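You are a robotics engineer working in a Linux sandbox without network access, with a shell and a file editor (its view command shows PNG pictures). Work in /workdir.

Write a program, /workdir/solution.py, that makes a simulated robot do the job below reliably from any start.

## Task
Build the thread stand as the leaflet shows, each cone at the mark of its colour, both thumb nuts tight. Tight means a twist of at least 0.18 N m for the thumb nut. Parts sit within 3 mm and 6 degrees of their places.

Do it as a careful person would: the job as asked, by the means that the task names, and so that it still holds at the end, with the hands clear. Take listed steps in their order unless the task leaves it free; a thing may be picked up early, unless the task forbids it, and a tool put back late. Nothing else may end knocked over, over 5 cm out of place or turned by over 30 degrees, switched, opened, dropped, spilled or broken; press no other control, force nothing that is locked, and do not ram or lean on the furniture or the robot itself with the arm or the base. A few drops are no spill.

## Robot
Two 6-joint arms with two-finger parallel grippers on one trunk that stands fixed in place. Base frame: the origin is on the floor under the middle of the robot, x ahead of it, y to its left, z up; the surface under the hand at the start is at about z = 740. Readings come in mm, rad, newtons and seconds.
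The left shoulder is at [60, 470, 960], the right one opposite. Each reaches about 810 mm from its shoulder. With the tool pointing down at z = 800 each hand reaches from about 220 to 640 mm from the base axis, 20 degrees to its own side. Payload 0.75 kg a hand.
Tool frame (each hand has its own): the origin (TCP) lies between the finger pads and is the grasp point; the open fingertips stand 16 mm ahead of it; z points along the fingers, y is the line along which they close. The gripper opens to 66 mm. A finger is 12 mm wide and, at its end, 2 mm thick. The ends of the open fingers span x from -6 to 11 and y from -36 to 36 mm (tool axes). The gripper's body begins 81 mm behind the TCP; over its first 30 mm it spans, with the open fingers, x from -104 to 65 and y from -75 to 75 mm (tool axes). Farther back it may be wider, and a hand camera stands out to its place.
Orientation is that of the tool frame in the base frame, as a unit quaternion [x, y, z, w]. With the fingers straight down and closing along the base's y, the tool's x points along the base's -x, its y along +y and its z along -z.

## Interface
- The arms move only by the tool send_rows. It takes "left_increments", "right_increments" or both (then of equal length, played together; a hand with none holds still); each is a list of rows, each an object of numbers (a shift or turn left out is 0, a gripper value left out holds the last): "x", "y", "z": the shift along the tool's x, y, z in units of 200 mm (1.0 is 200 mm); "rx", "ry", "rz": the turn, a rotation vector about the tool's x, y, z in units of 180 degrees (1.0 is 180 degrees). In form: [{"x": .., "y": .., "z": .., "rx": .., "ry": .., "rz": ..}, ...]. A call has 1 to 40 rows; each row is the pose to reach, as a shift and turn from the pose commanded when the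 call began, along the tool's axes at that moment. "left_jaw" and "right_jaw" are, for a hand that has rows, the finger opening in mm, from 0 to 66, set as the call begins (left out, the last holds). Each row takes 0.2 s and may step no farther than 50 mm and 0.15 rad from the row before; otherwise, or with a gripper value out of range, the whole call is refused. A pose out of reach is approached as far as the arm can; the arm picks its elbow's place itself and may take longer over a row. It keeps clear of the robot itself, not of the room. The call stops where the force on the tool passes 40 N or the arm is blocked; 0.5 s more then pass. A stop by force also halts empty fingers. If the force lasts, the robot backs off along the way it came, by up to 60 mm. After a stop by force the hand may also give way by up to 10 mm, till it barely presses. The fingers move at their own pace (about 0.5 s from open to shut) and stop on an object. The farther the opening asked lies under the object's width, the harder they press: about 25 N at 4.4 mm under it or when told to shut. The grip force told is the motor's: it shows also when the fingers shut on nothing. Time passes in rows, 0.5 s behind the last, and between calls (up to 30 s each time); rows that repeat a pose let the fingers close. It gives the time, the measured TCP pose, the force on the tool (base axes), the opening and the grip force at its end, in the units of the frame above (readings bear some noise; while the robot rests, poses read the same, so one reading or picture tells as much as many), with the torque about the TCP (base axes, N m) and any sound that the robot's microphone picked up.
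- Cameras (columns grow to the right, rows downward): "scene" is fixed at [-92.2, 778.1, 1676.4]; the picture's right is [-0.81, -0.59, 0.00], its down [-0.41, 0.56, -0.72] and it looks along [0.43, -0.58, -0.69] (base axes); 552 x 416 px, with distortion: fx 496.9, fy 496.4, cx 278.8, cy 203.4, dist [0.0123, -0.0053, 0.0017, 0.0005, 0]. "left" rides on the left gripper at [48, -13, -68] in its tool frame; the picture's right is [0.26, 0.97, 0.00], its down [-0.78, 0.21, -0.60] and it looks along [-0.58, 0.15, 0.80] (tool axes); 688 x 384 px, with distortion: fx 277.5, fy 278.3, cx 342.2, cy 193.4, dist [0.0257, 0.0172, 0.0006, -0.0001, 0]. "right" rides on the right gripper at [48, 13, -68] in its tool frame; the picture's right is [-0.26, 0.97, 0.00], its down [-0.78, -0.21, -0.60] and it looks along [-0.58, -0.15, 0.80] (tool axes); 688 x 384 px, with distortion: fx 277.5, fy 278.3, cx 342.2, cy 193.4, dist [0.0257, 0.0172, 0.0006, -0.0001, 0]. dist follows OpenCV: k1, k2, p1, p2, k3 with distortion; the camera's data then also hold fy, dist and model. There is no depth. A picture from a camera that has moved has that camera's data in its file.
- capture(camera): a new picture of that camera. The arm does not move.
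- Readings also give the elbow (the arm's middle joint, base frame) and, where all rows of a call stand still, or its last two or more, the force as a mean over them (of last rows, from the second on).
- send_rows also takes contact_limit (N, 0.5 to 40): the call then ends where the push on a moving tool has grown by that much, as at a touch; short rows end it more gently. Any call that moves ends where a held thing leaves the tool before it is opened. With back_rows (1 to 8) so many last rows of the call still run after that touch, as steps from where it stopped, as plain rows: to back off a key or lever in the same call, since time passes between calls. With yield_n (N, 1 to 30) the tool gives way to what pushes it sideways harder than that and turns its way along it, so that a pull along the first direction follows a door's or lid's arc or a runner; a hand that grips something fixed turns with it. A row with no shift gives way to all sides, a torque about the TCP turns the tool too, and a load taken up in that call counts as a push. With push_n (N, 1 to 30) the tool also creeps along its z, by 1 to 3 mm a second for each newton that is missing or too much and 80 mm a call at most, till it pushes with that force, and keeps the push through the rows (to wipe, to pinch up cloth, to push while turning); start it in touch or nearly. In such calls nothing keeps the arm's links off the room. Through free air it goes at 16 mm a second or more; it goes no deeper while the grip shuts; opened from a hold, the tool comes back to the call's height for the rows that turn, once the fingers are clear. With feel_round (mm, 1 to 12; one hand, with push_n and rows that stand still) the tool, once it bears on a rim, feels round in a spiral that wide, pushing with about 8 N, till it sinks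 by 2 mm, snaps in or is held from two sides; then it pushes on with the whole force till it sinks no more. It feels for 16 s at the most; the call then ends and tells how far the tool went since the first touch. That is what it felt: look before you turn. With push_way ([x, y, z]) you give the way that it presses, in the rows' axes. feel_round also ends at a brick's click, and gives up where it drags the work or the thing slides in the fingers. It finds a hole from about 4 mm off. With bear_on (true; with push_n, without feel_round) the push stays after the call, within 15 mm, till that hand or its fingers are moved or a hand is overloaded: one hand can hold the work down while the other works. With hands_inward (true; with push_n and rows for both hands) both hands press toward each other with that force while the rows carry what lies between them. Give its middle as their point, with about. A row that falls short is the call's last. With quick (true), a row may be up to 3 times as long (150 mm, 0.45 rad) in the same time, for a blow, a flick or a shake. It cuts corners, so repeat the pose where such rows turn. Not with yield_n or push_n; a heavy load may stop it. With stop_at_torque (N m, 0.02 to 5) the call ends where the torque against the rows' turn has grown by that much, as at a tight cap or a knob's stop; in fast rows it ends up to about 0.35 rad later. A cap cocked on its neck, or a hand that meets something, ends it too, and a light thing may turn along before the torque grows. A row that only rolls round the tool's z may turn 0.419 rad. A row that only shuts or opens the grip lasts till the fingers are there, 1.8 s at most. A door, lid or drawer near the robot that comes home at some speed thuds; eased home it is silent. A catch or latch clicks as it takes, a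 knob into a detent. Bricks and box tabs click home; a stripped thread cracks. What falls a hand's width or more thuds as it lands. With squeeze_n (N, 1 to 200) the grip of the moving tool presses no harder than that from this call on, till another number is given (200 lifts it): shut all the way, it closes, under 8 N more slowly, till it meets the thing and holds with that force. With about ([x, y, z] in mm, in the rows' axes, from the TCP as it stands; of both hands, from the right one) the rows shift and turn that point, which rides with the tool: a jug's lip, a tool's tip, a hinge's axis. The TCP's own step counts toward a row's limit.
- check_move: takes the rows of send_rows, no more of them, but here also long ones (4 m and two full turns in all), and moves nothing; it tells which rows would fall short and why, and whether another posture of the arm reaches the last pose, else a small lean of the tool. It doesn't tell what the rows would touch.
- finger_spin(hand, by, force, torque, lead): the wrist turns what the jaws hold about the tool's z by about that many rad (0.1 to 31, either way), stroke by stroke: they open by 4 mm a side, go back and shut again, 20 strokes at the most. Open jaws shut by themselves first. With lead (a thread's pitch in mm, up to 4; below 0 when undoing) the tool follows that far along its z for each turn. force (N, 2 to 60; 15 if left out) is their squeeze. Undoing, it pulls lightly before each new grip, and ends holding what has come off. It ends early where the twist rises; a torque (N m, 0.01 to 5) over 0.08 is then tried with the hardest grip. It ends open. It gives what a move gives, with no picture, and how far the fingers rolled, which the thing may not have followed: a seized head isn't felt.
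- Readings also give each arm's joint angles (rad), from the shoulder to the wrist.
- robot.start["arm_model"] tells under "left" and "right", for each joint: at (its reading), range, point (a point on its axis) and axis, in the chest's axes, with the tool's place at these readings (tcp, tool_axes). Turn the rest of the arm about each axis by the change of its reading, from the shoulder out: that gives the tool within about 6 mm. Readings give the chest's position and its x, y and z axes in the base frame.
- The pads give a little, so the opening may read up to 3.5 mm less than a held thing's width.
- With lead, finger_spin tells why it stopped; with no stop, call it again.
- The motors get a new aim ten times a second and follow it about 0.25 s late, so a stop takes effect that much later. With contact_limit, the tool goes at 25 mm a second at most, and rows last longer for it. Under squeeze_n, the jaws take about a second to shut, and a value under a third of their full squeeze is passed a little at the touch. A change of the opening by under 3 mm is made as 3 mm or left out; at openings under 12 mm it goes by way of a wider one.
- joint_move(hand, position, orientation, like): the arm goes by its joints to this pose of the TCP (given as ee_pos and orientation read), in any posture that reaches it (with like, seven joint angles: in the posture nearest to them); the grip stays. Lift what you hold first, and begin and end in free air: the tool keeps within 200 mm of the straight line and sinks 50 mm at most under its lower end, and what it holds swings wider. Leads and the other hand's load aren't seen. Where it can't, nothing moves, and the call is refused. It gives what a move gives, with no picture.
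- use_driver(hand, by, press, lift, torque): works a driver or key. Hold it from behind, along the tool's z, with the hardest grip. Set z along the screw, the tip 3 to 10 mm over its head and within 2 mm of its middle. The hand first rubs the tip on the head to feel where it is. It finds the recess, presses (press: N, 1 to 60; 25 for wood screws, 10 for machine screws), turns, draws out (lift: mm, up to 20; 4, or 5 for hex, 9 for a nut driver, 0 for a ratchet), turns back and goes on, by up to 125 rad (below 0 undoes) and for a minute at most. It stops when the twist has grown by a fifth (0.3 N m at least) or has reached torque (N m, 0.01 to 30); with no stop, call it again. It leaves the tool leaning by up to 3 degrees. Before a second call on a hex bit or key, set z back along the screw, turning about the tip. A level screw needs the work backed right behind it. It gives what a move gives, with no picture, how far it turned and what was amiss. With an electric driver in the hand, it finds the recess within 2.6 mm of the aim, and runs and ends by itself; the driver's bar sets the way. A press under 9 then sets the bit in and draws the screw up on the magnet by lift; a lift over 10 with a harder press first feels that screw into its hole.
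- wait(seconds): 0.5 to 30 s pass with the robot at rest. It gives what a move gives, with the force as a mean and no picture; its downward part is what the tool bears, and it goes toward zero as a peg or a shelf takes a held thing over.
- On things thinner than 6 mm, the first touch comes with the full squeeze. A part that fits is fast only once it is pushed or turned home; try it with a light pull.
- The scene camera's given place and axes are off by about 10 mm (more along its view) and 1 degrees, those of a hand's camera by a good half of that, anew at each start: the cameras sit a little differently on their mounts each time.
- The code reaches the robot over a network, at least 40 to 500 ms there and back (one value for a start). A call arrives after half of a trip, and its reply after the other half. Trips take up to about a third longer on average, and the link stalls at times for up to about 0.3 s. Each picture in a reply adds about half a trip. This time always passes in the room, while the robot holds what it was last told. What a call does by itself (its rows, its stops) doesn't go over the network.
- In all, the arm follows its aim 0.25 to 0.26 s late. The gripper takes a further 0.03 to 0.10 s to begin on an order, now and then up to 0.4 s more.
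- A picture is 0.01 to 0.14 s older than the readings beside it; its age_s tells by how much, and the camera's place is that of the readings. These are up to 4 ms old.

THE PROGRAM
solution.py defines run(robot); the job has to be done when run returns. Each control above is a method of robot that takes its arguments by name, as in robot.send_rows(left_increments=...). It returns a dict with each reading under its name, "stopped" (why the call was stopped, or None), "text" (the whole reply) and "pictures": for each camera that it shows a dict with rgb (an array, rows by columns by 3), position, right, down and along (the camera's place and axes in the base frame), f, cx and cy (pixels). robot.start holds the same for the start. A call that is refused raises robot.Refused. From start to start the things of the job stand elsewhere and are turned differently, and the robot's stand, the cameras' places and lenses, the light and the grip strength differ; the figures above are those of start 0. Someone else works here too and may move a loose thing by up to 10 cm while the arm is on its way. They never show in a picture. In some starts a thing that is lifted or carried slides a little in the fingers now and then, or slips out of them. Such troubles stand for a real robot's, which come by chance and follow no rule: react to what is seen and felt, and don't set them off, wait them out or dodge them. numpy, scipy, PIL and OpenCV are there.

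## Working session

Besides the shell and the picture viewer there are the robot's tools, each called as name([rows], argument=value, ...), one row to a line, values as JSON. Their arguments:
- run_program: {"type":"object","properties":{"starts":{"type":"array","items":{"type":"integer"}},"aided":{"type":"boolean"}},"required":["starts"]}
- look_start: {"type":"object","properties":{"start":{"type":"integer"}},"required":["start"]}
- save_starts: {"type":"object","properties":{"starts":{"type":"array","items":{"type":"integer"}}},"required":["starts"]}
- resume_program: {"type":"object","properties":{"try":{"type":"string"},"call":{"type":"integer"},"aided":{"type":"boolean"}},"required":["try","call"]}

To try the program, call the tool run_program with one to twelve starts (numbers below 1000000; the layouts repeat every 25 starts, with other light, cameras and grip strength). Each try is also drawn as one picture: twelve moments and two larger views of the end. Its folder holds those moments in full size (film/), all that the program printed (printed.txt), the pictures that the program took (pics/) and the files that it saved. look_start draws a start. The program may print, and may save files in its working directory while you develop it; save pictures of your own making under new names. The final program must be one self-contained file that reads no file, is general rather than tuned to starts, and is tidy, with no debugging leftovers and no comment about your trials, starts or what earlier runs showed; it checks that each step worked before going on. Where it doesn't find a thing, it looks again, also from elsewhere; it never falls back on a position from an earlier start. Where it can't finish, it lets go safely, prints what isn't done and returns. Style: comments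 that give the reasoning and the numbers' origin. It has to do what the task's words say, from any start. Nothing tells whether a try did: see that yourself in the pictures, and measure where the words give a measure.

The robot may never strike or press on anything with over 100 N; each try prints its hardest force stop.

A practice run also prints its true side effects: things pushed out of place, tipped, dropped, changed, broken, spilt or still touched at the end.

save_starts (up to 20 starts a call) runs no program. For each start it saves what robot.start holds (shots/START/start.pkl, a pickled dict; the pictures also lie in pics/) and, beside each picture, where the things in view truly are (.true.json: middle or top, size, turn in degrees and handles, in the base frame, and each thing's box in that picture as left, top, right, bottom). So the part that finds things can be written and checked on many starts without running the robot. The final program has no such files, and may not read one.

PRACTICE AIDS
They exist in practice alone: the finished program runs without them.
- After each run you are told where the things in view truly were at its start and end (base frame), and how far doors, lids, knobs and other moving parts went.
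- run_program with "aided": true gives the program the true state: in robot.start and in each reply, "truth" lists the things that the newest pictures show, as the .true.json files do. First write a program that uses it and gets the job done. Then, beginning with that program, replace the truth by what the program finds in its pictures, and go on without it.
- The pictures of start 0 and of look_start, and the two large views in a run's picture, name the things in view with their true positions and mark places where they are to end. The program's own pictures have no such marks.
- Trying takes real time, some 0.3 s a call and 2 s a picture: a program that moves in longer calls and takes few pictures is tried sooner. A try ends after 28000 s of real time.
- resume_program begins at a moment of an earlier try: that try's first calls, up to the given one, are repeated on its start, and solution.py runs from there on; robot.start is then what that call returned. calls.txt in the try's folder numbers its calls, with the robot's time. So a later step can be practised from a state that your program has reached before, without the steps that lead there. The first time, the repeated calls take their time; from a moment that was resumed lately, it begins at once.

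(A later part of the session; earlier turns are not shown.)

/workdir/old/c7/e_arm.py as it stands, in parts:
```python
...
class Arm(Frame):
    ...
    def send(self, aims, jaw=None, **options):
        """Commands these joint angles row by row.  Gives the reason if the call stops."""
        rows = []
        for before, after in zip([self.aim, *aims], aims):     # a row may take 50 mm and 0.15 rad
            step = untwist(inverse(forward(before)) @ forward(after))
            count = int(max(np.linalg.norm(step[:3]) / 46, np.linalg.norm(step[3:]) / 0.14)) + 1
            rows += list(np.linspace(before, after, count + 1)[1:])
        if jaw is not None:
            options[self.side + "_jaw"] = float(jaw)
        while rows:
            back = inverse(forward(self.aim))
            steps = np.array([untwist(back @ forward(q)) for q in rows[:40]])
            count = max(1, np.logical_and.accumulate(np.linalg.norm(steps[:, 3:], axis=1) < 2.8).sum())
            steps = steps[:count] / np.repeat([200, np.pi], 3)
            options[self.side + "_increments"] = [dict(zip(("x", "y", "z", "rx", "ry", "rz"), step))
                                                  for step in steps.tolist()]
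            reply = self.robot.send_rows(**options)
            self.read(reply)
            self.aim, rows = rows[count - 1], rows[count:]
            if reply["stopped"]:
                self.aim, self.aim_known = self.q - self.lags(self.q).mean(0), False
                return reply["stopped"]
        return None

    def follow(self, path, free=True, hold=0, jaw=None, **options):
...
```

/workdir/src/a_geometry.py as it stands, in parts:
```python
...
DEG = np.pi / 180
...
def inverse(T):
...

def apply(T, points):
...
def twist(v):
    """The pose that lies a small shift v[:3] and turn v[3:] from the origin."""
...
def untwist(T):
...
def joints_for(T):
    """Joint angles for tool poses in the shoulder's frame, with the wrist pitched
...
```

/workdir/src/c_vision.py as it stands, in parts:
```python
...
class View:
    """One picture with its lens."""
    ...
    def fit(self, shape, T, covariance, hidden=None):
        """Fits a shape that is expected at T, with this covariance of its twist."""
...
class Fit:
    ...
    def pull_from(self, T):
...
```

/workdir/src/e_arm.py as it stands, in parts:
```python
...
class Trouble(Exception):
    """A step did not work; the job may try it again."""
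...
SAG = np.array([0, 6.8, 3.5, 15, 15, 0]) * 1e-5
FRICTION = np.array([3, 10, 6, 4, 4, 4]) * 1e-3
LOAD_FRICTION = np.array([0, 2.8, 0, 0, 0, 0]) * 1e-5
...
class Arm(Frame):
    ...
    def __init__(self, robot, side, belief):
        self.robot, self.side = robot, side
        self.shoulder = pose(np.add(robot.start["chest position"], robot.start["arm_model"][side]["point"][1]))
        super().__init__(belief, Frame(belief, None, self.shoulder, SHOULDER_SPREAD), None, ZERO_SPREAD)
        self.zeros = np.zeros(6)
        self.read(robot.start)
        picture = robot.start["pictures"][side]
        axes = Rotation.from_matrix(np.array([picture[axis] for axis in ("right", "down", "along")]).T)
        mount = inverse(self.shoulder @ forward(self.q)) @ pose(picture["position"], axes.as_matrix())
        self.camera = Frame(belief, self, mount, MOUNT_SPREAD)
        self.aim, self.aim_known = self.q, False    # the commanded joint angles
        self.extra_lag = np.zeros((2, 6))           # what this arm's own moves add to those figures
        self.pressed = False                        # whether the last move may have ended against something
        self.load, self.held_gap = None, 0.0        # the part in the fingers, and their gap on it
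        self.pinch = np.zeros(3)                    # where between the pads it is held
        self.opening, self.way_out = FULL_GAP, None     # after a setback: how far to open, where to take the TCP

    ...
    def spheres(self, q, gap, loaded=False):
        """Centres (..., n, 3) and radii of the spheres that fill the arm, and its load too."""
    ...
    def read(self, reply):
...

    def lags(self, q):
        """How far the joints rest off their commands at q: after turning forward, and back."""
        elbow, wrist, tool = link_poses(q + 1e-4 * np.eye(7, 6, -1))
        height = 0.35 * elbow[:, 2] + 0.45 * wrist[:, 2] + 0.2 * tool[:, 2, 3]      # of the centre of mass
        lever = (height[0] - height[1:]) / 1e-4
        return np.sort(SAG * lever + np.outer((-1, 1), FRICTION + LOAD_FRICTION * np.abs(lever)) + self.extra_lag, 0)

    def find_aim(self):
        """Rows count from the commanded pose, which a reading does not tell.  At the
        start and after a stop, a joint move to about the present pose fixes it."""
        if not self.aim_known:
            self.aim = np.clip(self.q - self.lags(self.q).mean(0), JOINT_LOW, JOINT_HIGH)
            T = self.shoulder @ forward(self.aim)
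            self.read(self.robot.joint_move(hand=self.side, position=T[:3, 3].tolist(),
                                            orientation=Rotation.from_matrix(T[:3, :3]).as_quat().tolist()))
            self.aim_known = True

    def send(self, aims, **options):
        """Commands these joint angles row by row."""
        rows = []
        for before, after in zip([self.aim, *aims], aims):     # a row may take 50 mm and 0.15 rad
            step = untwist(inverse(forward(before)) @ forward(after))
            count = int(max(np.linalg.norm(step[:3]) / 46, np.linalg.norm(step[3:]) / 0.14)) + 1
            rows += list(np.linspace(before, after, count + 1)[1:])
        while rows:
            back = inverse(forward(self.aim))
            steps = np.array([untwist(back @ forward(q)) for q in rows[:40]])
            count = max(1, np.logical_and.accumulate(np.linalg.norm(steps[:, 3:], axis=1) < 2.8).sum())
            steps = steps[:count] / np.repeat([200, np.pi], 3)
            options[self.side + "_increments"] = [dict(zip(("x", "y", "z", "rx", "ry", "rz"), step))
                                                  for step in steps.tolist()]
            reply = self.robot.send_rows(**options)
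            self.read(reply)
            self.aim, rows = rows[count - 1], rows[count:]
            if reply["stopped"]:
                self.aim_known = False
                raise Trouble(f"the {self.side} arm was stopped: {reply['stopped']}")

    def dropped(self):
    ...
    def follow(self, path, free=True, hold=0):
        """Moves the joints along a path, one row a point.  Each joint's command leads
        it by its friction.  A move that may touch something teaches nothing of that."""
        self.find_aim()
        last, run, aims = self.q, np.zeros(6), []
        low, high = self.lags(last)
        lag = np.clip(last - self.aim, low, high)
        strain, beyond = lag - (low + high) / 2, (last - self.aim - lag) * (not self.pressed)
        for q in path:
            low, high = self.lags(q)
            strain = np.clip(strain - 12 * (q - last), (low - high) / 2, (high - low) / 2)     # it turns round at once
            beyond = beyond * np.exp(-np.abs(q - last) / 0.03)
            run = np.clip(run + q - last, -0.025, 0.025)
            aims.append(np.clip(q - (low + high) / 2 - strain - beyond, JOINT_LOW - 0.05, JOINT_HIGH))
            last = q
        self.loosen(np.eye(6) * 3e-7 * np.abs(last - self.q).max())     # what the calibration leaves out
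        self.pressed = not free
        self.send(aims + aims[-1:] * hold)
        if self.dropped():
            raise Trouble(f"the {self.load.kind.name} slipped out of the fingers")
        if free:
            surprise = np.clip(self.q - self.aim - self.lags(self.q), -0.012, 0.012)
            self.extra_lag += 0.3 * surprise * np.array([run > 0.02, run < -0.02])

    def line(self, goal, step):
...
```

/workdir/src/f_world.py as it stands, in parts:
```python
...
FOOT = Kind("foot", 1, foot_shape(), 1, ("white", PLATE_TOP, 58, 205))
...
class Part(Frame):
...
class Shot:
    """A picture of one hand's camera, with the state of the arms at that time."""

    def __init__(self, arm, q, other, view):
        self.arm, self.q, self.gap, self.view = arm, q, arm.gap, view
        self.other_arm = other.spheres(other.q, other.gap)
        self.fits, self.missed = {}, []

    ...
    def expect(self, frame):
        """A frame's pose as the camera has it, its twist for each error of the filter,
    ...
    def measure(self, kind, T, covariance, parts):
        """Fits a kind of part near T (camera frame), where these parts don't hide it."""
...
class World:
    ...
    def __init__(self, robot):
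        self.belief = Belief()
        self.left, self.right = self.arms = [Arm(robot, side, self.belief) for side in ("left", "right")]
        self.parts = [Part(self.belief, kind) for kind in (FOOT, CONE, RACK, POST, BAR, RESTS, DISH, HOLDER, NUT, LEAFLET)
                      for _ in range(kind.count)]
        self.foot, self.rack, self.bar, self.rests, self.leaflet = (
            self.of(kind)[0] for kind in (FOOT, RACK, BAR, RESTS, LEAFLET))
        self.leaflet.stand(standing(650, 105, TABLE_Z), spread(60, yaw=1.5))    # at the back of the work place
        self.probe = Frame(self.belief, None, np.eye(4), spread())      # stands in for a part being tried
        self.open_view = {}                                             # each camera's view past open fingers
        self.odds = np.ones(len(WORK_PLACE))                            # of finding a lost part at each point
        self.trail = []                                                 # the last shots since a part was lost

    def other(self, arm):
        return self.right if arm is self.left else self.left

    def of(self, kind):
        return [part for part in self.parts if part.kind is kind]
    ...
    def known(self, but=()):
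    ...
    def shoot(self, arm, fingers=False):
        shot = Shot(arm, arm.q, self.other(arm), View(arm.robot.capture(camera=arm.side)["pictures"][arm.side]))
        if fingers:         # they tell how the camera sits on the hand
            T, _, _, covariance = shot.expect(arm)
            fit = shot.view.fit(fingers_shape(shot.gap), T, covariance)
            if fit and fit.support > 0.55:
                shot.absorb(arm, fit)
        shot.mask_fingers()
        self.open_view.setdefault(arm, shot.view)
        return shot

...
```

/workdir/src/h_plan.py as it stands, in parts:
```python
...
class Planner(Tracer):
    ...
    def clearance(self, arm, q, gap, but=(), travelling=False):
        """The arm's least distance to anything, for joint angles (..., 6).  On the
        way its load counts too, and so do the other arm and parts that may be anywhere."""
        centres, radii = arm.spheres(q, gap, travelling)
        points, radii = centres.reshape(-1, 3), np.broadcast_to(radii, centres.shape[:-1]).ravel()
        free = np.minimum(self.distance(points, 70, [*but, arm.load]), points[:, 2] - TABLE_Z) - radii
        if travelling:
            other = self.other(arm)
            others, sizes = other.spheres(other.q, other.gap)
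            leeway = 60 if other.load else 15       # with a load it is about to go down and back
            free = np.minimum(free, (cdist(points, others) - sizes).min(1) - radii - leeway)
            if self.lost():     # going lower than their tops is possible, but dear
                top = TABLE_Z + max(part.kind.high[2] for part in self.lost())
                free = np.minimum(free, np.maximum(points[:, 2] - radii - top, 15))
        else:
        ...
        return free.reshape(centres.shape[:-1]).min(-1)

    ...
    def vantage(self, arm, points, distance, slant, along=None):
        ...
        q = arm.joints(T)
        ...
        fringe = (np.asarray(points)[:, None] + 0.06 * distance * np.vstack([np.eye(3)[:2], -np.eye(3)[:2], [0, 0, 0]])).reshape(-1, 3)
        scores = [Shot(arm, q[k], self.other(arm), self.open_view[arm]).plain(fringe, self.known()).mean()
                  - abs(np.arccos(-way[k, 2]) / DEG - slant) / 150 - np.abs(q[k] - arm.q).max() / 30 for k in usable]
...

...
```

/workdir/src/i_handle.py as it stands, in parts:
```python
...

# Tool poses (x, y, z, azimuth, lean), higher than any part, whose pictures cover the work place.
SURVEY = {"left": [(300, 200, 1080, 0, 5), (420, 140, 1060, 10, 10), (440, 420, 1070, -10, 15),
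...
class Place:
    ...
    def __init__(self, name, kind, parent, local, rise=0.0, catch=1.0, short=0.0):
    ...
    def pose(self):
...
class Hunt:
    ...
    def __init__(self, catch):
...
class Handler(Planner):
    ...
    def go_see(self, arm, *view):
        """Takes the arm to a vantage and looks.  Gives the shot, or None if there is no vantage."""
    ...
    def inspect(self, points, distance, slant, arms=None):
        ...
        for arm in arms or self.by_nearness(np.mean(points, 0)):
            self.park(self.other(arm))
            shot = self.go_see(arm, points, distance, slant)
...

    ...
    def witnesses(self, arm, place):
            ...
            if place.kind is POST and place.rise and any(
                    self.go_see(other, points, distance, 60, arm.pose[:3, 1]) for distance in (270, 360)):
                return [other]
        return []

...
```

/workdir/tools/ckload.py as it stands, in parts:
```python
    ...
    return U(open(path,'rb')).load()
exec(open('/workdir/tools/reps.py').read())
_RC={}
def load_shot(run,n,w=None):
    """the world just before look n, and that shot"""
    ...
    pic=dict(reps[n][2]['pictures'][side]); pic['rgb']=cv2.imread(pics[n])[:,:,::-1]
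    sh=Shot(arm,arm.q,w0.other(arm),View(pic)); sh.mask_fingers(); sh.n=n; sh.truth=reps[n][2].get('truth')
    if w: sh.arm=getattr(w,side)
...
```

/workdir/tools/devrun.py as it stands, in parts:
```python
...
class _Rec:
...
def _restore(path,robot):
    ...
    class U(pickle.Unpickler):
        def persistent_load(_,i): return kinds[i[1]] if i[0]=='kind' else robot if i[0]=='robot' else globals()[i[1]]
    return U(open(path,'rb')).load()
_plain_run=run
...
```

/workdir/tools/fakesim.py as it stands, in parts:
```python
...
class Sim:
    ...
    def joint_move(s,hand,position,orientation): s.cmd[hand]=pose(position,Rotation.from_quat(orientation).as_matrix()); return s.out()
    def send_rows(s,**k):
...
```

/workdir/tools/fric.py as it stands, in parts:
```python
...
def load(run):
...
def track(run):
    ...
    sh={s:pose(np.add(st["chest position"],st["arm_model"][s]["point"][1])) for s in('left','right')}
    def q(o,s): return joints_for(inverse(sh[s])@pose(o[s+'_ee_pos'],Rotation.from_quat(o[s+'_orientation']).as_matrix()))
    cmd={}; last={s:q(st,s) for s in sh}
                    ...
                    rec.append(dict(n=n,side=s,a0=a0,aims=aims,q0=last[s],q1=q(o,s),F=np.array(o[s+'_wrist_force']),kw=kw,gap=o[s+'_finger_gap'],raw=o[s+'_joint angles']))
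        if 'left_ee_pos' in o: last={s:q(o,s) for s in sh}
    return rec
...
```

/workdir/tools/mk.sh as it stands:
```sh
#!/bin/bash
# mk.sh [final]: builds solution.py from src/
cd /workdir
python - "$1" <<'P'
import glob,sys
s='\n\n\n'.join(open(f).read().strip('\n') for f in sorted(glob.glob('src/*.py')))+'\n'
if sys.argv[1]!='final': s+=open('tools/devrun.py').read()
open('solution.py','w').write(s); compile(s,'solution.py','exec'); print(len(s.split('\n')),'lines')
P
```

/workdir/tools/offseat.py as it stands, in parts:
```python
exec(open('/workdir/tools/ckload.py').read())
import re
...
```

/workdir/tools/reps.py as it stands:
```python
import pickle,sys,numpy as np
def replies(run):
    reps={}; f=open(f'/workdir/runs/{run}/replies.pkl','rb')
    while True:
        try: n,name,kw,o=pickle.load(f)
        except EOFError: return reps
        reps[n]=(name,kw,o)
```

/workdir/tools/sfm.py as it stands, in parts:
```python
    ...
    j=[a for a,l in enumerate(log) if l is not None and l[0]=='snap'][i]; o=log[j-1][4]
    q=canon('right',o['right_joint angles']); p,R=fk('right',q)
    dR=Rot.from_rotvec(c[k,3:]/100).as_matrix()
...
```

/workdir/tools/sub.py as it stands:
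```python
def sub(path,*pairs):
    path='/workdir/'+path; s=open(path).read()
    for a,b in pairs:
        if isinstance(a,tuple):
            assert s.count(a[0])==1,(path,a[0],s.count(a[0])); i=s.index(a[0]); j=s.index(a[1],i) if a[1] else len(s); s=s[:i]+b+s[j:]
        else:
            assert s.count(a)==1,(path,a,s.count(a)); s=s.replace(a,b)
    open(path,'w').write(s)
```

```bash
cd /workdir; cat > /tmp/e.py <<'E'
exec(open('/workdir/tools/sub.py').read())
sub('src/e_arm.py',
('''        self.extra_lag = np.zeros((2, 6))           # what this arm's own moves add to those figures
''','''        self.sag, self.friction = 0, FRICTION       # what this arm's own moves make of those figures
'''),
('''        return np.sort(SAG * lever + np.outer((-1, 1), FRICTION + LOAD_FRICTION * np.abs(lever)) + self.extra_lag, 0)
''','''        return self.sag + SAG * lever + np.outer((-1, 1), self.friction + LOAD_FRICTION * np.abs(lever))
'''),
('''            surprise = np.clip(self.q - self.aim - self.lags(self.q), -0.012, 0.012)
            self.extra_lag += 0.3 * surprise * np.array([run > 0.02, run < -0.02])
''','''            surprise = np.clip(self.q - self.aim - np.where(run > 0, low, high), -0.012, 0.012) * (np.abs(run) > 0.02)
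            self.sag = self.sag + 0.15 * surprise
            self.friction = np.maximum(self.friction - 0.15 * surprise * np.sign(run), 0)
'''))
E
python /tmp/e.py; for s in 4 10; do awk '/PUT the (left|right) post/{p=1} /SEATED/{if(p)print; p=0} p' runs/021_start$s/log.txt | grep -v 'trim' | cut -c1-170; done
```

```text
#442 t923 PUT the right post at [ 421. -116.  756.]
  #443 t931 l travel [ 421. -117.  956.] miss [ -2.85   0.97 -19.88] cpu 0.4 dur 8.2
  #444 t931 l look cpu 0.6: post*[87/7]
  #445 t935 r travel [ 319. -205.  982.] miss [-1.07 -1.59 -4.52] cpu 0.1 dur 4.4
   #446 t937 r jaw (66.0,) -> 66.1 f0.1 F [0.8 0.4 1.6]
  #447 t937 r look cpu 1.8: foot[84/48] post[90/28][ 0.6 -1.1  5.3][-0.5 -0.2  0. ]
   #448 t941 l glide z47.8 miss [-1.36  0.88 -5.43] rot [ 0.27  0.41 -0.26] F [ 5.7 -6.7 -1.4] g15.4 lag [-3 67 -4 10  7 -3] 
   #449 t943 TAP beside [-0.5  -0.18] ended [ -0.58   1.69 -12.94] F [-1.   0.6 -0.7]
  #450 t943 r look cpu 1.8: foot[79/48] post[86/28][-0.3 -1.7 -4. ][-0.8  0.1 -0. ] dish[79/14][ 0.2 -0.   1.8][ 0.   0.2 -0. ] dish[82/13][ 0.2 -0.   1.8][-0.1  0.1 -0. 
  #451 t943 l look cpu 0.6: post*[89/7][1.  0.7 0.1][ 0.3 -0.4  0.1]
   #452 t947 l glide z20.2 miss [ 1.12 -0.15  1.93] rot [-0.02  0.15  0.4 ] F [-0.2  2.1 -3.6] g15.4 lag [  3  75 -33   6  24 -12] 
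   #453 t949 l glide z14.7 miss [ 1.88 -1.32  2.62] rot [-0.11 -0.1   0.37] F [ 4.3 -5.9  0.6] g15.4 lag [ -2  74 -32  15  20 -11] 
  #454 t949 r look cpu 1.1: foot[73/48][1.8 1.4 0. ][0. 0. 0.] bar[95/11][1.3 4.1 0. ][ 0.   0.  -0.2] thumb[80/29][ 1.8 -2.6  0. ][-0. -0.  0.] leafl[92/7][ 1.1  0.4 -0.
  #455 t949 l look cpu 0.6: post*[86/7][-0.3 -0.2 -0. ][-0.1  0.1 -0. ]
   #456 t953 l jaw (34,) -> 34.4 f0.1 F [ 1.  -2.8 -0.5]
   #457 t955 l glide z213.3 miss [0.67 0.01 2.03] rot [ 0.12 -0.39  0.45] F [ 4.  -5.5  0.3] g34.4 lag [ 1 59 -2  2 -5  5] 
  #458 t955 l look cpu 0.1:
== checkpoint 458
  #459 t963 l travel [ 250.  560. 1060.] miss [-1.26  0.51 -0.57] cpu 0.4 dur 7.5
  #460 t968 r travel [ 433. -390. 1039.] miss [ 1.43 -1.36  0.34] cpu 0.2 dur 5.2
  #461 t968 r look cpu 0.6: foot[96/25][-0.4 -0.5 -0. ][ 0. -0. -0.] bar[80/40][-0.3 -1.6 -0. ][0. 0. 0.] thumb[85/26][-0.6  1.2  0. ][ 0. -0. -0.] leafl[89/9][-2.2 -0.7 
#461 t968 SEATED the right post True off [-0.04 -0.82  0.3 ] tilt 0.4
#474 t994 PUT the left post at [428. 258. 756.]
  #475 t1000 l travel [427. 258. 971.] miss [ 0.45  0.27 -1.73] cpu 0.2 dur 5.6
  #476 t1000 l look cpu 0.7: post*[79/11]
  #477 t1007 r travel [340. 127. 952.] miss [1.01 0.83 0.37] cpu 0.3 dur 7.6
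  #478 t1007 r look cpu 2.0: foot[93/15][-0.3 -0.3 -0. ][-0.   0.   0.1] post[86/19][-1.  -0.9  3.5][-0.3 -0.2 -0.1]
   #479 t1012 l glide z47.9 miss [-1.76 -0.3  -1.6 ] rot [-0.19  0.45 -0.01] F [ 0.6  0.1 -0.8] g15.4 lag [  3   8  -6 -15  10  10] 
   #482 t1016 TAP beside [0.16 0.61] ended [-2.27  1.91 -9.7 ] F [ 0.7 -0.8  0.9]
  #483 t1016 r look cpu 1.1: foot[79/11][-1.7 -3.   0. ][ 0.   0.  -0.3] cone[84/43][-0.3 -2.9 -0. ][ 0. -0. -0.] post[83/16][ 3.9 -0.3  0.8][-0.1 -0.9 -0.1]
  #484 t1016 l look cpu 0.2: cone[85/27][0.2 2.1 0. ][-0.  0.  0.] post*[92/8][-1.2 -1.9  0.9][-0.8  0.4 -0.1]
   #485 t1020 l glide z20.4 miss [-0.67 -0.69 -0.24] rot [ 0.22 -0.09  0.04] F [ 0.  -0.1  3.2] g15.4 lag [ 3 -2  3 -6 -1  4] 
   #486 t1021 l glide z14.9 miss [ 3.36 -2.85  5.17] rot [ 0.66 -0.7   0.27] F [-0.9  1.5  9.6] g15.4 lag [ 0 -9 -5 -7 -2 16] 
  #487 t1021 r look cpu 0.9: foot[82/11][0.2 0.3 0. ][ 0.  0. -0.] post[81/16][-4.5  0.   0.5][0.  1.9 0.1]
  #488 t1021 l look cpu 1.3: post*[83/12][-0.2  2.6 -5.5][ 0.9 -0.   0.1]
   #489 t1027 l jaw (34,) -> 34.4 f0.0 F [ 0.5 -0.4 -0.1]
   #490 t1029 l glide z230.4 miss [-0.24  0.2  -0.85] rot [0.23 0.09 0.24] F [ 0.3  0.6 -1.7] g34.4 lag [  7  36  18   1 -13   0] 
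  #491 t1029 l look cpu 0.2: post[68/16][-0.   0.2 -1.4][-0.5 -0.1  0.1]
== checkpoint 491
  #492 t1036 r travel [ 250. -400. 1040.] miss [-0.08  0.57  0.36] cpu 0.3 dur 6.8
  #493 t1045 l travel [ 540.  490. 1068.] miss [-0.62 -1.92  0.85] cpu 0.4 dur 8.8
   #494 t1046 l jaw (66.0,) -> 66.1 f0.0 F [-3.3 -0.7 -1.7]
  #495 t1046 l look cpu 0.6: foot[75/47][ 0.4  0.7 -0.1][-0.   0.  -0.1] bar[65/42][-0.1 -1.2  0. ][0. 0. 0.] leafl[88/6][-3.5 -1.1  0. ][0.  0.  0.1]
#495 t1046 SEATED the left post True off [-0.08  0.79 -1.17] tilt 0.4
#310 t705 PUT the right post at [ 423. -128.  757.]
  #311 t712 l travel [ 423. -128.  970.] miss [ 1.32  0.55 -2.99] cpu 0.2 dur 7.0
  #312 t712 l look cpu 0.7: post*[89/10][ 0.   0.3 -0. ][ 0.1 -0.   0. ]
  #313 t716 r travel [ 282. -217.  965.] miss [-1.28 -0.92 -3.64] cpu 0.1 dur 4.5
   #314 t718 r jaw (66.0,) -> 65.9 f0.0 F [-0.1  0.1  0.6]
  #315 t718 r look cpu 1.2: foot[80/51] post[82/21][ 0.  -2.1 -0.4][-1. -0.  0.]
   #316 t721 l glide z48.0 miss [-3.39  0.17 -5.22] rot [ 0.39  0.29 -0.66] F [ 5.5 -8.2 -1.6] g15.7 lag [  1  66  -4  12   9 -15] 
   #325 t733 TAP beside [-0.5  -0.21] ended [ -1.12   1.26 -22.95] F [ 5.3 -4.6  5.8]
  #326 t733 r look cpu 1.3: foot[75/49][2.8 2.3 0. ][ 0.  -0.  -0.1] cone[56/30][4.  4.3 0. ][0. 0. 0.] post [84/11][1.2 3.  0. ][-0.   0.  -0.6] bar[81/27][1.7 1.3 0. ][
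  #327 t733 l look cpu 1.4: post*[90/10][1.9 0.5 0.2][ 0.3 -0.7  0.1]
   #328 t738 l glide z15.0 miss [ 1.   -1.42  1.87] rot [-0.16 -0.18  0.05] F [ 5.7 -5.9 -0.1] g15.7 lag [ -6  60 -13  16   9 -13] 
  #329 t738 r look cpu 1.2: foot[74/49] cone[61/27][ 0.5  0.9 -0. ][0. 0. 0.] post[79/27][-0.3  1.7  0.2][0.5 0.1 0. ] leafl[88/7][ 0.8  0.  -0. ][-0.  0.  0.]
  #330 t738 l look cpu 0.1: post*[91/10][-0.3 -0.2 -0.1][-0.1  0.1  0. ]
   #331 t742 l jaw (34,) -> 33.6 f0.1 F [ 5.9 -5.8 -0.3]
   #332 t744 l glide z225.5 miss [-0.12 -0.59  0.5 ] rot [ 0.15 -0.39  0.13] F [ 4.5 -5.4  0.5] g33.6 lag [-4 53  0  5 -3  0] 
  #333 t744 l look cpu 0.1: post[88/15][-0.2 -0.   1. ][ 0.1 -0.4  0.5]
== checkpoint 333
  #334 t751 l travel [ 250.  560. 1060.] miss [-1.23  0.88 -0.91] cpu 0.5 dur 7.3
  #335 t756 r travel [ 501. -412. 1033.] miss [ 0.06 -0.93 -0.1 ] cpu 0.2 dur 5.4
  #336 t756 r look cpu 0.6: foot[81/41][-0.7 -0.3 -0. ][0. 0. 0.] cone[85/26][-1.3 -1.3  0. ][ 0. -0.  0.] thumb[83/27][0.4 0.8 0. ][0. 0. 0.] leafl[91/9][-6.  -0.8  0. ]
#336 t756 SEATED the right post True off [-0.54 -0.4   0.41] tilt 0.3
#348 t780 PUT the left post at [438. 248. 756.]
  #349 t786 l travel [440. 248. 984.] miss [ 0.79  0.21 -2.68] cpu 0.2 dur 6.5
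  #350 t786 l look cpu 0.8: cone[81/31][0.2 0.8 0. ][-0. -0.  0.] cone[96/12][-2.  -2.6 -0. ][-0. -0. -0.] post [82/8][-0.2 -0.8  0. ][-0.   0.  -0.1] post*[76/10]
  #351 t793 r travel [340. 110. 965.] miss [2.25 0.72 1.64] cpu 0.3 dur 7.1
  #352 t793 r look cpu 1.1: foot[88/15][-0.2 -0.6 -0. ][-0.   0.   0.1] post[86/20][1.1 0.2 0.1][ 0.1 -0.7  0.3]
   #353 t796 l glide z47.7 miss [1.84 2.39 0.26] rot [-0.49 -0.3   0.39] F [ 0.8 -0.9  0.1] g15.7 lag [-8  8 -3  2 11 -4] 
   #359 t804 TAP beside [0.13 0.78] ended [ -5.19   2.66 -10.57] F [ 0.6  0.3 -0.1]
  #360 t804 r look cpu 1.1: foot[73/12][-1. -3.  0.][-0.   0.   0.1] cone[81/29][ 0.1 -2.4 -0. ][ 0. -0.  0.] cone[87/32][-0.3 -2.2 -0. ][0. 0. 0.] post[87/17][ 6.3 -0.6 
  #361 t804 l look cpu 0.8: cone[86/36][-0.5  2.9  0. ][-0. -0.  0.] cone[97/11][ 0.1  1.6 -0. ][ 0. -0.  0.] post*[77/11][-0.9 -1.5 -1. ][-0.6  0.3 -0.2]
   #362 t809 l glide z20.2 miss [-2.8  -1.81 -2.47] rot [ 0.03  0.57 -0.9 ] F [1.2 0.1 0.7] g15.7 lag [-5  5 -1  5  8 -7] 
   #363 t810 l glide z14.7 miss [ 1.26 -0.02 -0.59] rot [-0.3  -0.2   0.23] F [-0.6  0.1  1.2] g15.7 lag [ -3   7  -5   0  11 -11] 
  #364 t810 r look cpu 1.1: foot[74/13][ 0.2  0.1 -0. ][-0.  0.  0.] cone[81/27][ 0.7 -2.2  0. ][-0.  0. -0.]
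  #365 t810 l look cpu 0.7: cone[89/31][-1.3  1.3  0. ][-0. -0. -0.] post*[80/10][-0.2 -0.   0. ][-0.   0.  -0.1]
   #366 t814 l jaw (34,) -> 33.6 f0.0 F [ 0.8 -1.8  0.9]
   #367 t816 l glide z244.5 miss [-1.09 -2.3  -1.03] rot [ 0.35  0.68 -0.42] F [ 0.3  0.5 -1.8] g33.6 lag [ 2 36  7 -2  1  0] 
  #368 t816 l look cpu 0.2: foot[ 0.2  0.8 -0. ][-0.  -0.   0.1] post[83/15][-0.1  0.2 -1. ][-0.3 -0.1  0.1]
== checkpoint 368
  #369 t823 r travel [ 250. -400. 1040.] miss [-1.57  0.14 -0.87] cpu 0.3 dur 6.5
  #370 t831 l travel [ 486.  496. 1087.] miss [ 0.88 -2.45  0.8 ] cpu 0.3 dur 8.1
   #371 t832 l jaw (66.0,) -> 65.6 f0.0 F [-3.6 -0.7 -0.9]
  #372 t832 l look cpu 0.6: foot[92/31][-0.5  0.5 -0. ][-0.  -0.  -0.3]
#372 t832 SEATED the left post True off [-0.04  0.61 -1.09] tilt 0.2
```

```bash
cd /workdir; cat > /tmp/x.py <<'E'
exec(open('/workdir/tools/reps.py').read())
r=replies('021_start4')
for n in list(range(445,456))+list(range(477,489)):
    name,kw,o=r[n]; print(n,name,[k for k in kw if 'incr' in k or k=='camera'],o.get('right_ee_pos'),o.get('right_joint angles'), np.round(o['pictures']['right']['position'],1) if 'right' in o.get('pictures',{}) else '')
print(r[447][2].keys())
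E
python /tmp/x.py
```

```text
445 send_rows ['right_increments'] [318.0, -206.5, 980.1] [0.871, -0.244, 0.0, 2.225, -0.25, 0.6, 0.389] 
446 send_rows ['right_increments'] [318.5, -205.9, 980.2] [0.874, -0.244, 0.0, 2.225, -0.258, 0.597, 0.4] 
447 capture ['camera'] None None [ 248.1 -241.3 1009.3]
448 send_rows ['left_increments'] [318.0, -205.7, 979.2] [0.874, -0.243, 0.0, 2.229, -0.258, 0.595, 0.4] 
449 send_rows ['left_increments'] [317.8, -205.8, 978.7] [0.874, -0.243, 0.0, 2.229, -0.258, 0.595, 0.4] 
450 capture ['camera'] None None [ 247.4 -241.4 1008.3]
451 capture ['camera'] None None 
452 send_rows ['left_increments'] [317.5, -206.0, 978.0] [0.876, -0.243, 0.0, 2.231, -0.258, 0.593, 0.4] 
453 send_rows ['left_increments'] [317.4, -206.0, 977.8] [0.876, -0.241, 0.0, 2.231, -0.258, 0.593, 0.4] 
454 capture ['camera'] None None [ 247.2 -241.8 1007.7]
455 capture ['camera'] None None 
477 send_rows ['right_increments'] [339.8, 128.3, 954.3] [1.098, 0.627, 0.0, 1.218, 0.264, 0.476, -0.354] 
478 capture ['camera'] None None [302.5  54.  964.3]
479 send_rows ['left_increments'] [339.8, 129.1, 955.0] [1.098, 0.628, 0.0, 1.215, 0.264, 0.476, -0.354] 
480 send_rows ['left_increments'] [339.8, 129.3, 955.1] [1.098, 0.628, 0.0, 1.213, 0.264, 0.476, -0.354] 
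481 send_rows ['left_increments'] [339.8, 129.5, 955.2] [1.098, 0.628, 0.0, 1.213, 0.264, 0.476, -0.354] 
482 send_rows ['left_increments'] [339.6, 129.7, 955.1] [1.098, 0.628, 0.0, 1.211, 0.264, 0.475, -0.354] 
483 capture ['camera'] None None [302.5  55.6 964.6]
484 capture ['camera'] None None 
485 send_rows ['left_increments'] [339.6, 130.0, 955.0] [1.1, 0.63, 0.0, 1.211, 0.264, 0.475, -0.354] 
486 send_rows ['left_increments'] [339.5, 130.2, 954.9] [1.1, 0.63, 0.0, 1.211, 0.264, 0.475, -0.354] 
487 capture ['camera'] None None [302.5  56.1 964.4]
488 capture ['camera'] None None 
dict_keys(['stopped', 'text', 'taken', 'truth', 'pictures'])
```

```bash
cd /workdir; cat > /tmp/x.py <<'E'
exec(open('/workdir/tools/ckload.py').read())
for run in ('021_start4','021_start10'):
    r=replies(run); st=r[0][2]
    def cam(p): return pose(p['position'],Rotation.from_matrix(np.array([p[a] for a in ('right','down','along')]).T).as_matrix())
    def tool(o,s): return pose(o[s+'_ee_pos'],Rotation.from_quat(o[s+'_orientation']).as_matrix())
    mount={s:inverse(tool(st,s))@cam(st['pictures'][s]) for s in ('left','right')}
    last=st; D=[]
    for n in sorted(r):
        name,kw,o=r[n]
        if name=='capture':
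            s=kw['camera']; p=o['pictures'][s]; D.append(untwist(inverse(tool(last,s))@cam(p)@inverse(mount[s]))*[1,1,1,1/DEG,1/DEG,1/DEG])
        else: last=o
    D=np.array(D); print(D.mean(0),D.std(0),np.abs(D).max(0)); print(p, last['left_ee_pos'],last['left_orientation'],o['text'])
E
python /tmp/x.py
```

```text
[-0.31  0.31  0.14 -0.02  0.04  0.02] [0.59 0.57 0.4  0.09 0.08 0.06] [3.04 2.01 2.   0.35 0.24 0.25]
{'position': array([308.9,  79. , 890.4]), 'right': array([ 0.98, -0.14,  0.14]), 'down': array([-0.2 , -0.76,  0.62]), 'along': array([ 0.02, -0.63, -0.77]), 'f': 277.5, 'cx': 342.2, 'cy': 193.4, 'fy': 278.3, 'dist': array([ 0.03,  0.02,  0.  , -0.  ,  0.  ]), 'model': 'radial', 'age_s': 0.023} [280.2, 510.1, 1069.8] [-0.122, 0.979, -0.139, 0.087] time_s: 1837.7
left_ee_pos: [280.2, 510.1, 1069.8]
left_orientation: [-0.122, 0.979, -0.139, 0.087]
left_wrist_force: [-1.1, -1.7, 0.1]
left_wrist_torque: [0.0, 0.1, -0.07]
left_finger_gap: 44.0
left_gripper_force: 0.0
left_joint angles: [-0.466, -0.525, 0.0, 2.065, 0.321, 1.532, -0.22]
left_elbow: [-28.1, 426.0, 1249.0]
right_ee_pos: [246.2, -405.6, 1041.0]
right_orientation: [0.005, 0.999, -0.009, 0.046]
right_wrist_force: [0.1, -0.4, 0.0]
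right_wrist_torque: [0.01, 0.02, -0.04]
right_finger_gap: 66.1
right_gripper_force: 0.1
right_joint angles: [0.384, -0.595, 0.0, 2.173, -0.051, 1.487, 0.394]
right_elbow: [-50.0, -515.1, 1241.9]
left joints allow a turn about the tool's z of: [2.793, -3.142]
chest position: [-0.0, -0.1, 959.9]
chest axes: [[1.0, 0.0, 0.0], [0.0, 1.0, 0.0], [0.0, 0.0, 1.0]]
[ 0.31 -0.4  -0.29 -0.02 -0.05 -0.05] [0.4  0.56 0.56 0.07 0.09 0.06] [1.45 1.91 2.   0.3  0.34 0.2 ]
{'position': array([581.1, 358. , 994.5]), 'right': array([-0.61,  0.68, -0.41]), 'down': array([0.37, 0.7 , 0.61]), 'along': array([ 0.7 ,  0.22, -0.68]), 'f': 277.5, 'cx': 342.2, 'cy': 193.4, 'fy': 278.3, 'dist': array([ 0.03,  0.02,  0.  , -0.  ,  0.  ]), 'model': 'radial', 'age_s': 0.026} [234.1, 600.5, 1064.4] [0.001, 0.994, 0.11, 0.014] time_s: 1284.1
left_ee_pos: [234.1, 600.5, 1064.4]
left_orientation: [0.001, 0.994, 0.11, 0.014]
left_wrist_force: [2.4, 0.3, 1.8]
left_wrist_torque: [0.02, -0.1, 0.0]
left_finger_gap: 65.9
left_gripper_force: 0.1
left_joint angles: [-0.476, -0.564, 0.0, 2.087, -0.182, 1.492, -0.478]
left_elbow: [-37.8, 420.0, 1244.9]
right_ee_pos: [254.0, -399.5, 1040.0]
right_orientation: [0.012, 0.999, 0.005, 0.051]
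right_wrist_force: [0.0, -0.5, -0.2]
right_wrist_torque: [0.0, 0.03, -0.02]
right_finger_gap: 65.9
right_gripper_force: 0.1
right_joint angles: [0.379, -0.574, 0.0, 2.164, -0.031, 1.456, 0.405]
right_elbow: [-44.9, -512.0, 1243.9]
left joints allow a turn about the tool's z of: [2.443, -3.491]
chest position: [-0.0, -0.0, 959.9]
chest axes: [[1.0, 0.0, 0.0], [0.0, 1.0, 0.0], [0.0, 0.0, 1.0]]
```

```bash
cd /workdir; cat > /tmp/x.py <<'E'
exec(open('/workdir/tools/ckload.py').read())
np.set_printoptions(precision=3)
def cam(p): return pose(p['position'],Rotation.from_matrix(np.array([p[a] for a in ('right','down','along')]).T).as_matrix())
def tool(o,s): return pose(o[s+'_ee_pos'],Rotation.from_quat(o[s+'_orientation']).as_matrix())
for run in ('021_start4','021_start10','020_start4','020_start0','020_start7'):
    r=replies(run); st=r[0][2]; last=st; M={'left':[],'right':[]}; N={'left':[],'right':[]}; ks=sorted(r)
    for n in ks:
        name,kw,o=r[n]
        if name=='capture':
            s=kw['camera']; p=o['pictures'][s]; M[s].append(untwist(inverse(tool(last,s))@cam(p)))
        else: last=o
    for s in M:
        m=np.array(M[s]); k=[1,1,1,1/DEG,1/DEG,1/DEG]
        print(run,s,'start',untwist(inverse(tool(st,s))@cam(st['pictures'][s]))*k,'median',np.median(m,0)*k,'mad',1.48*np.median(abs(m-np.median(m,0)),0)*k)
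print(p['position'].tolist(),p['right'].tolist(), st['pictures']['left']['position'].tolist(), st['left_ee_pos'],st['left_orientation'])
E
python /tmp/x.py
```

```text
021_start4 left start [ 47.496 -13.473 -67.76  -31.232 -24.019  72.385] median [ 47.146 -13.049 -67.602 -31.208 -24.016  72.427] mad [0.478 0.5   0.379 0.069 0.081 0.064]
021_start4 right start [ 48.046  13.191 -68.098 -25.668 -33.516 100.716] median [ 47.421  13.026 -68.097 -25.675 -33.424 100.733] mad [0.378 0.275 0.262 0.074 0.07  0.073]
021_start10 left start [ 47.818 -11.583 -67.563 -31.012 -24.011  72.498] median [ 48.213 -12.029 -68.072 -31.076 -24.06   72.424] mad [0.341 0.593 0.342 0.061 0.073 0.048]
021_start10 right start [ 47.915  12.954 -67.524 -25.6   -33.423 100.871] median [ 48.203  12.472 -67.217 -25.597 -33.386 100.85 ] mad [0.362 0.455 0.267 0.1   0.079 0.056]
020_start4 left start [ 47.496 -13.473 -67.76  -31.232 -24.019  72.385] median [ 47.283 -13.109 -67.583 -31.199 -24.017  72.428] mad [0.68  0.525 0.332 0.092 0.087 0.062]
020_start4 right start [ 48.046  13.191 -68.098 -25.668 -33.516 100.716] median [ 47.376  13.131 -68.042 -25.669 -33.41  100.727] mad [0.411 0.21  0.296 0.068 0.066 0.06 ]
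020_start0 left start [ 48.499 -11.475 -67.867 -31.253 -23.927  72.385] median [ 48.509 -11.981 -67.999 -31.182 -23.904  72.424] mad [0.399 0.699 0.365 0.063 0.057 0.064]
020_start0 right start [ 46.597  12.575 -68.305 -25.667 -33.225 100.847] median [ 47.1    12.245 -68.175 -25.715 -33.336 100.774] mad [0.554 0.442 0.252 0.1   0.08  0.066]
020_start7 left start [ 48.918 -12.853 -67.915 -31.132 -24.048  72.51 ] median [ 48.417 -12.996 -67.961 -31.118 -24.068  72.523] mad [0.496 0.866 0.376 0.069 0.053 0.055]
020_start7 right start [ 46.921  12.946 -68.332 -25.7   -33.435 100.902] median [ 46.843  12.158 -67.913 -25.64  -33.456 100.813] mad [0.216 0.598 0.314 0.084 0.074 0.081]
[287.6, -5.0, 1081.2] [0.2223, 0.9634, 0.1498] [260.7, 160.3, 1179.0] [309.1, 173.6, 1110.8] [0.001, 1.0, 0.004, -0.004]
```

```bash
cd /workdir; cat > /tmp/x.py <<'E'
exec(open('/workdir/tools/ckload.py').read())
def cam(p): return pose(p['position'],Rotation.from_matrix(np.array([p[a] for a in ('right','down','along')]).T).as_matrix())
def tool(o,s): return pose(o[s+'_ee_pos'],Rotation.from_quat(o[s+'_orientation']).as_matrix())
for run in sys.argv[1:]:
    r=replies(run); st=r[0][2]; last=st; M={'left':[],'right':[]}; L={}
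    for n in sorted(r):
        name,kw,o=r[n]
        if name=='capture':
            s=kw['camera']; p=o['pictures'][s]; M[s].append(untwist(inverse(tool(last,s))@cam(p))); L[n]=last
        else: last=o
    mount={s:twist(np.median(M[s],0)) for s in M}
    E=[]
    for f in sorted(glob.glob(f'/workdir/runs/{run}/lk/*.pkl'))[:170]:
        n=int(f[-8:-4]); w,sh=load_shot(run,n); a=sh.arm; a.read(L[n]); q0=a.q; sh.q=q0
        q1=joints_for(inverse(a.shoulder)@cam(r[n][2]['pictures'][a.side])@inverse(mount[a.side]))
        if w.foot.lost: continue
        T,_,_,tight=sh.expect(w.foot); fit=sh.measure(FOOT,T,tight+w.foot.slack/25,[p for p in w.known() if p is not w.foot])
        if not fit or fit.support<.7 or fit.amount<15: continue
        e=[]
        for t in (-.5,0,.5,1,1.5):
            sh.q=q0+t*(q1-q0); T,_,_,tight=sh.expect(w.foot); p=fit.pull_from(T); x=np.linalg.solve(fit.information+1e-9*np.eye(6),p)
            e.append(x@np.linalg.solve(np.linalg.inv(fit.information+1e-9*np.eye(6))+tight,x))
        E.append(e)
    E=np.array(E); print(run,len(E),'chi2 mean',E.clip(0,40).mean(0),'median',np.median(E,0))
E
export OMP_NUM_THREADS=1; python /tmp/x.py 020_start0 020_start7 & python /tmp/x.py 020_start5 020_start12; wait
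```

```text
020_start5 27 chi2 mean [ 5.44  1.94  3.59  8.74 12.7 ] median [3.19 1.56 1.97 3.11 7.67]
020_start12 50 chi2 mean [4.31 2.86 2.69 3.8  6.19] median [3.3  2.42 2.   2.86 3.75]
020_start0 27 chi2 mean [3.27 2.03 2.36 4.26 7.7 ] median [2.37 1.65 1.9  2.75 4.61]
020_start7 29 chi2 mean [3.69 1.92 2.31 4.89 9.66] median [3.37 1.56 2.08 3.09 5.9 ]
```

```bash
cd /workdir; cat > /tmp/e.py <<'E'
exec(open('/workdir/tools/sub.py').read())
sub('src/e_arm.py',
('''        self.zeros = np.zeros(6)
''','''        self.zeros, self.other = np.zeros(6), None
'''),
('''    def lags(self, q):''','''    def order(self, control, **arguments):
        """Calls one of the robot's controls.  The other arm is read too: it creeps while it waits."""
        reply = control(**arguments)
        self.read(reply)
        self.other.read(reply)
        if reply["stopped"]:
            self.aim_known = False
            raise Trouble(f"the {self.side} arm was stopped: {reply['stopped']}")

    def lags(self, q):'''),
('''            self.read(self.robot.joint_move(hand=self.side, position=T[:3, 3].tolist(),
                                            orientation=Rotation.from_matrix(T[:3, :3]).as_quat().tolist()))
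''','''            self.order(self.robot.joint_move, hand=self.side, position=T[:3, 3].tolist(),
                       orientation=Rotation.from_matrix(T[:3, :3]).as_quat().tolist())
'''),
('''            reply = self.robot.send_rows(**options)
            self.read(reply)
            self.aim, rows = rows[count - 1], rows[count:]
            if reply["stopped"]:
                self.aim_known = False
                raise Trouble(f"the {self.side} arm was stopped: {reply['stopped']}")
''','''            self.order(self.robot.send_rows, **options)
            self.aim, rows = rows[count - 1], rows[count:]
'''))
sub('src/f_world.py',
('''        self.parts = [Part(''','''        self.left.other, self.right.other = self.right, self.left
        self.parts = [Part('''),
('''    def other(self, arm):
        return self.right if arm is self.left else self.left

''',''),
('''    def __init__(self, arm, q, other, view):
        self.arm, self.q, self.gap, self.view = arm, q, arm.gap, view
        self.other_arm = other.spheres(other.q, other.gap)
''','''    def __init__(self, arm, q, view):
        self.arm, self.q, self.gap, self.view = arm, q, arm.gap, view
        self.other_arm = arm.other.spheres(arm.other.q, arm.other.gap)
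'''),
('Shot(arm, arm.q, self.other(arm), View','Shot(arm, arm.q, View'))
sub('src/h_plan.py',('Shot(arm, q[k], self.other(arm), self.open','Shot(arm, q[k], self.open'),
('''            other = self.other(arm)
            others, sizes = other.spheres(other.q, other.gap)
            leeway = 60 if other.load else 15       # with''','''            others, sizes = arm.other.spheres(arm.other.q, arm.other.gap)
            leeway = 60 if arm.other.load else 15       # with'''))
import re
for f in ('src/i_handle.py','src/j_job.py'):
    s=open('/workdir/'+f).read().replace('self.other(arm)','arm.other'); open('/workdir/'+f,'w').write(s)
sub('src/i_handle.py',
('''        other, points = arm.other, apply(place.pose''','''        points = apply(place.pose'''),
('self.go_see(other, points','self.go_see(arm.other, points'),('return [other]','return [arm.other]'))
sub('tools/ckload.py',('Shot(arm,arm.q,w0.other(arm),View(pic))','Shot(arm,arm.q,View(pic))'),
("    return U(open(path,'rb')).load()","    w=U(open(path,'rb')).load(); w.left.other,w.right.other=w.right,w.left; return w"))
E
python /tmp/e.py; grep -n "other(" src/*.py tools/devrun.py; grep -h "joint_move" runs/02[01]*/log.txt | cut -c1-200 | sed 's/#[0-9]*//' | sed 's/[-0-9.]\+/N/g' | sort | uniq -c
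```

```text
(no output)
```

```bash
cd /workdir; cat > /tmp/e.py <<'E'
exec(open('/workdir/tools/sub.py').read())
sub('src/e_arm.py',
('''        """Calls one of the robot's controls.  The other arm is read too: it creeps while it waits."""
''','''        """Calls one of the robot's controls, and gives why it was stopped, if it was.
        The other arm is read too: it creeps while it waits."""
'''),
('''        if reply["stopped"]:
            self.aim_known = False
            raise Trouble(f"the {self.side} arm was stopped: {reply['stopped']}")

    def lags''','''        return reply["stopped"]

    def lags'''),
('''            self.order(self.robot.send_rows, **options)
            self.aim, rows = rows[count - 1], rows[count:]
''','''            stopped = self.order(self.robot.send_rows, **options)
            self.aim, rows = rows[count - 1], rows[count:]
            if stopped:
                self.aim_known = False
                raise Trouble(f"the {self.side} arm was stopped: {stopped}")
'''))
E
python /tmp/e.py; tools/mk.sh; python - <<'E'
import ast,builtins
s=open('/workdir/solution.py').read()
E
sed -n '/def follow/,/def line/p' src/e_arm.py
```

```text
2601 lines
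    def follow(self, path, free=True, hold=0):
        """Moves the joints along a path, one row a point.  Each joint's command leads
        it by its friction.  A move that may touch something teaches nothing of that."""
        self.find_aim()
        last, run, aims = self.q, np.zeros(6), []
        low, high = self.lags(last)
        lag = np.clip(last - self.aim, low, high)
        strain, beyond = lag - (low + high) / 2, (last - self.aim - lag) * (not self.pressed)
        for q in path:
            low, high = self.lags(q)
            strain = np.clip(strain - 12 * (q - last), (low - high) / 2, (high - low) / 2)     # it turns round at once
            beyond = beyond * np.exp(-np.abs(q - last) / 0.03)
            run = np.clip(run + q - last, -0.025, 0.025)
            aims.append(np.clip(q - (low + high) / 2 - strain - beyond, JOINT_LOW - 0.05, JOINT_HIGH))
            last = q
        self.loosen(np.eye(6) * 3e-7 * np.abs(last - self.q).max())     # what the calibration leaves out
        self.pressed = not free
        self.send(aims + aims[-1:] * hold)
        if self.dropped():
            raise Trouble(f"the {self.load.kind.name} slipped out of the fingers")
        if free:
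            surprise = np.clip(self.q - self.aim - np.where(run > 0, low, high), -0.012, 0.012) * (np.abs(run) > 0.02)
            self.sag = self.sag + 0.15 * surprise
            self.friction = np.maximum(self.friction - 0.15 * surprise * np.sign(run), 0)

    def line(self, goal, step):
```

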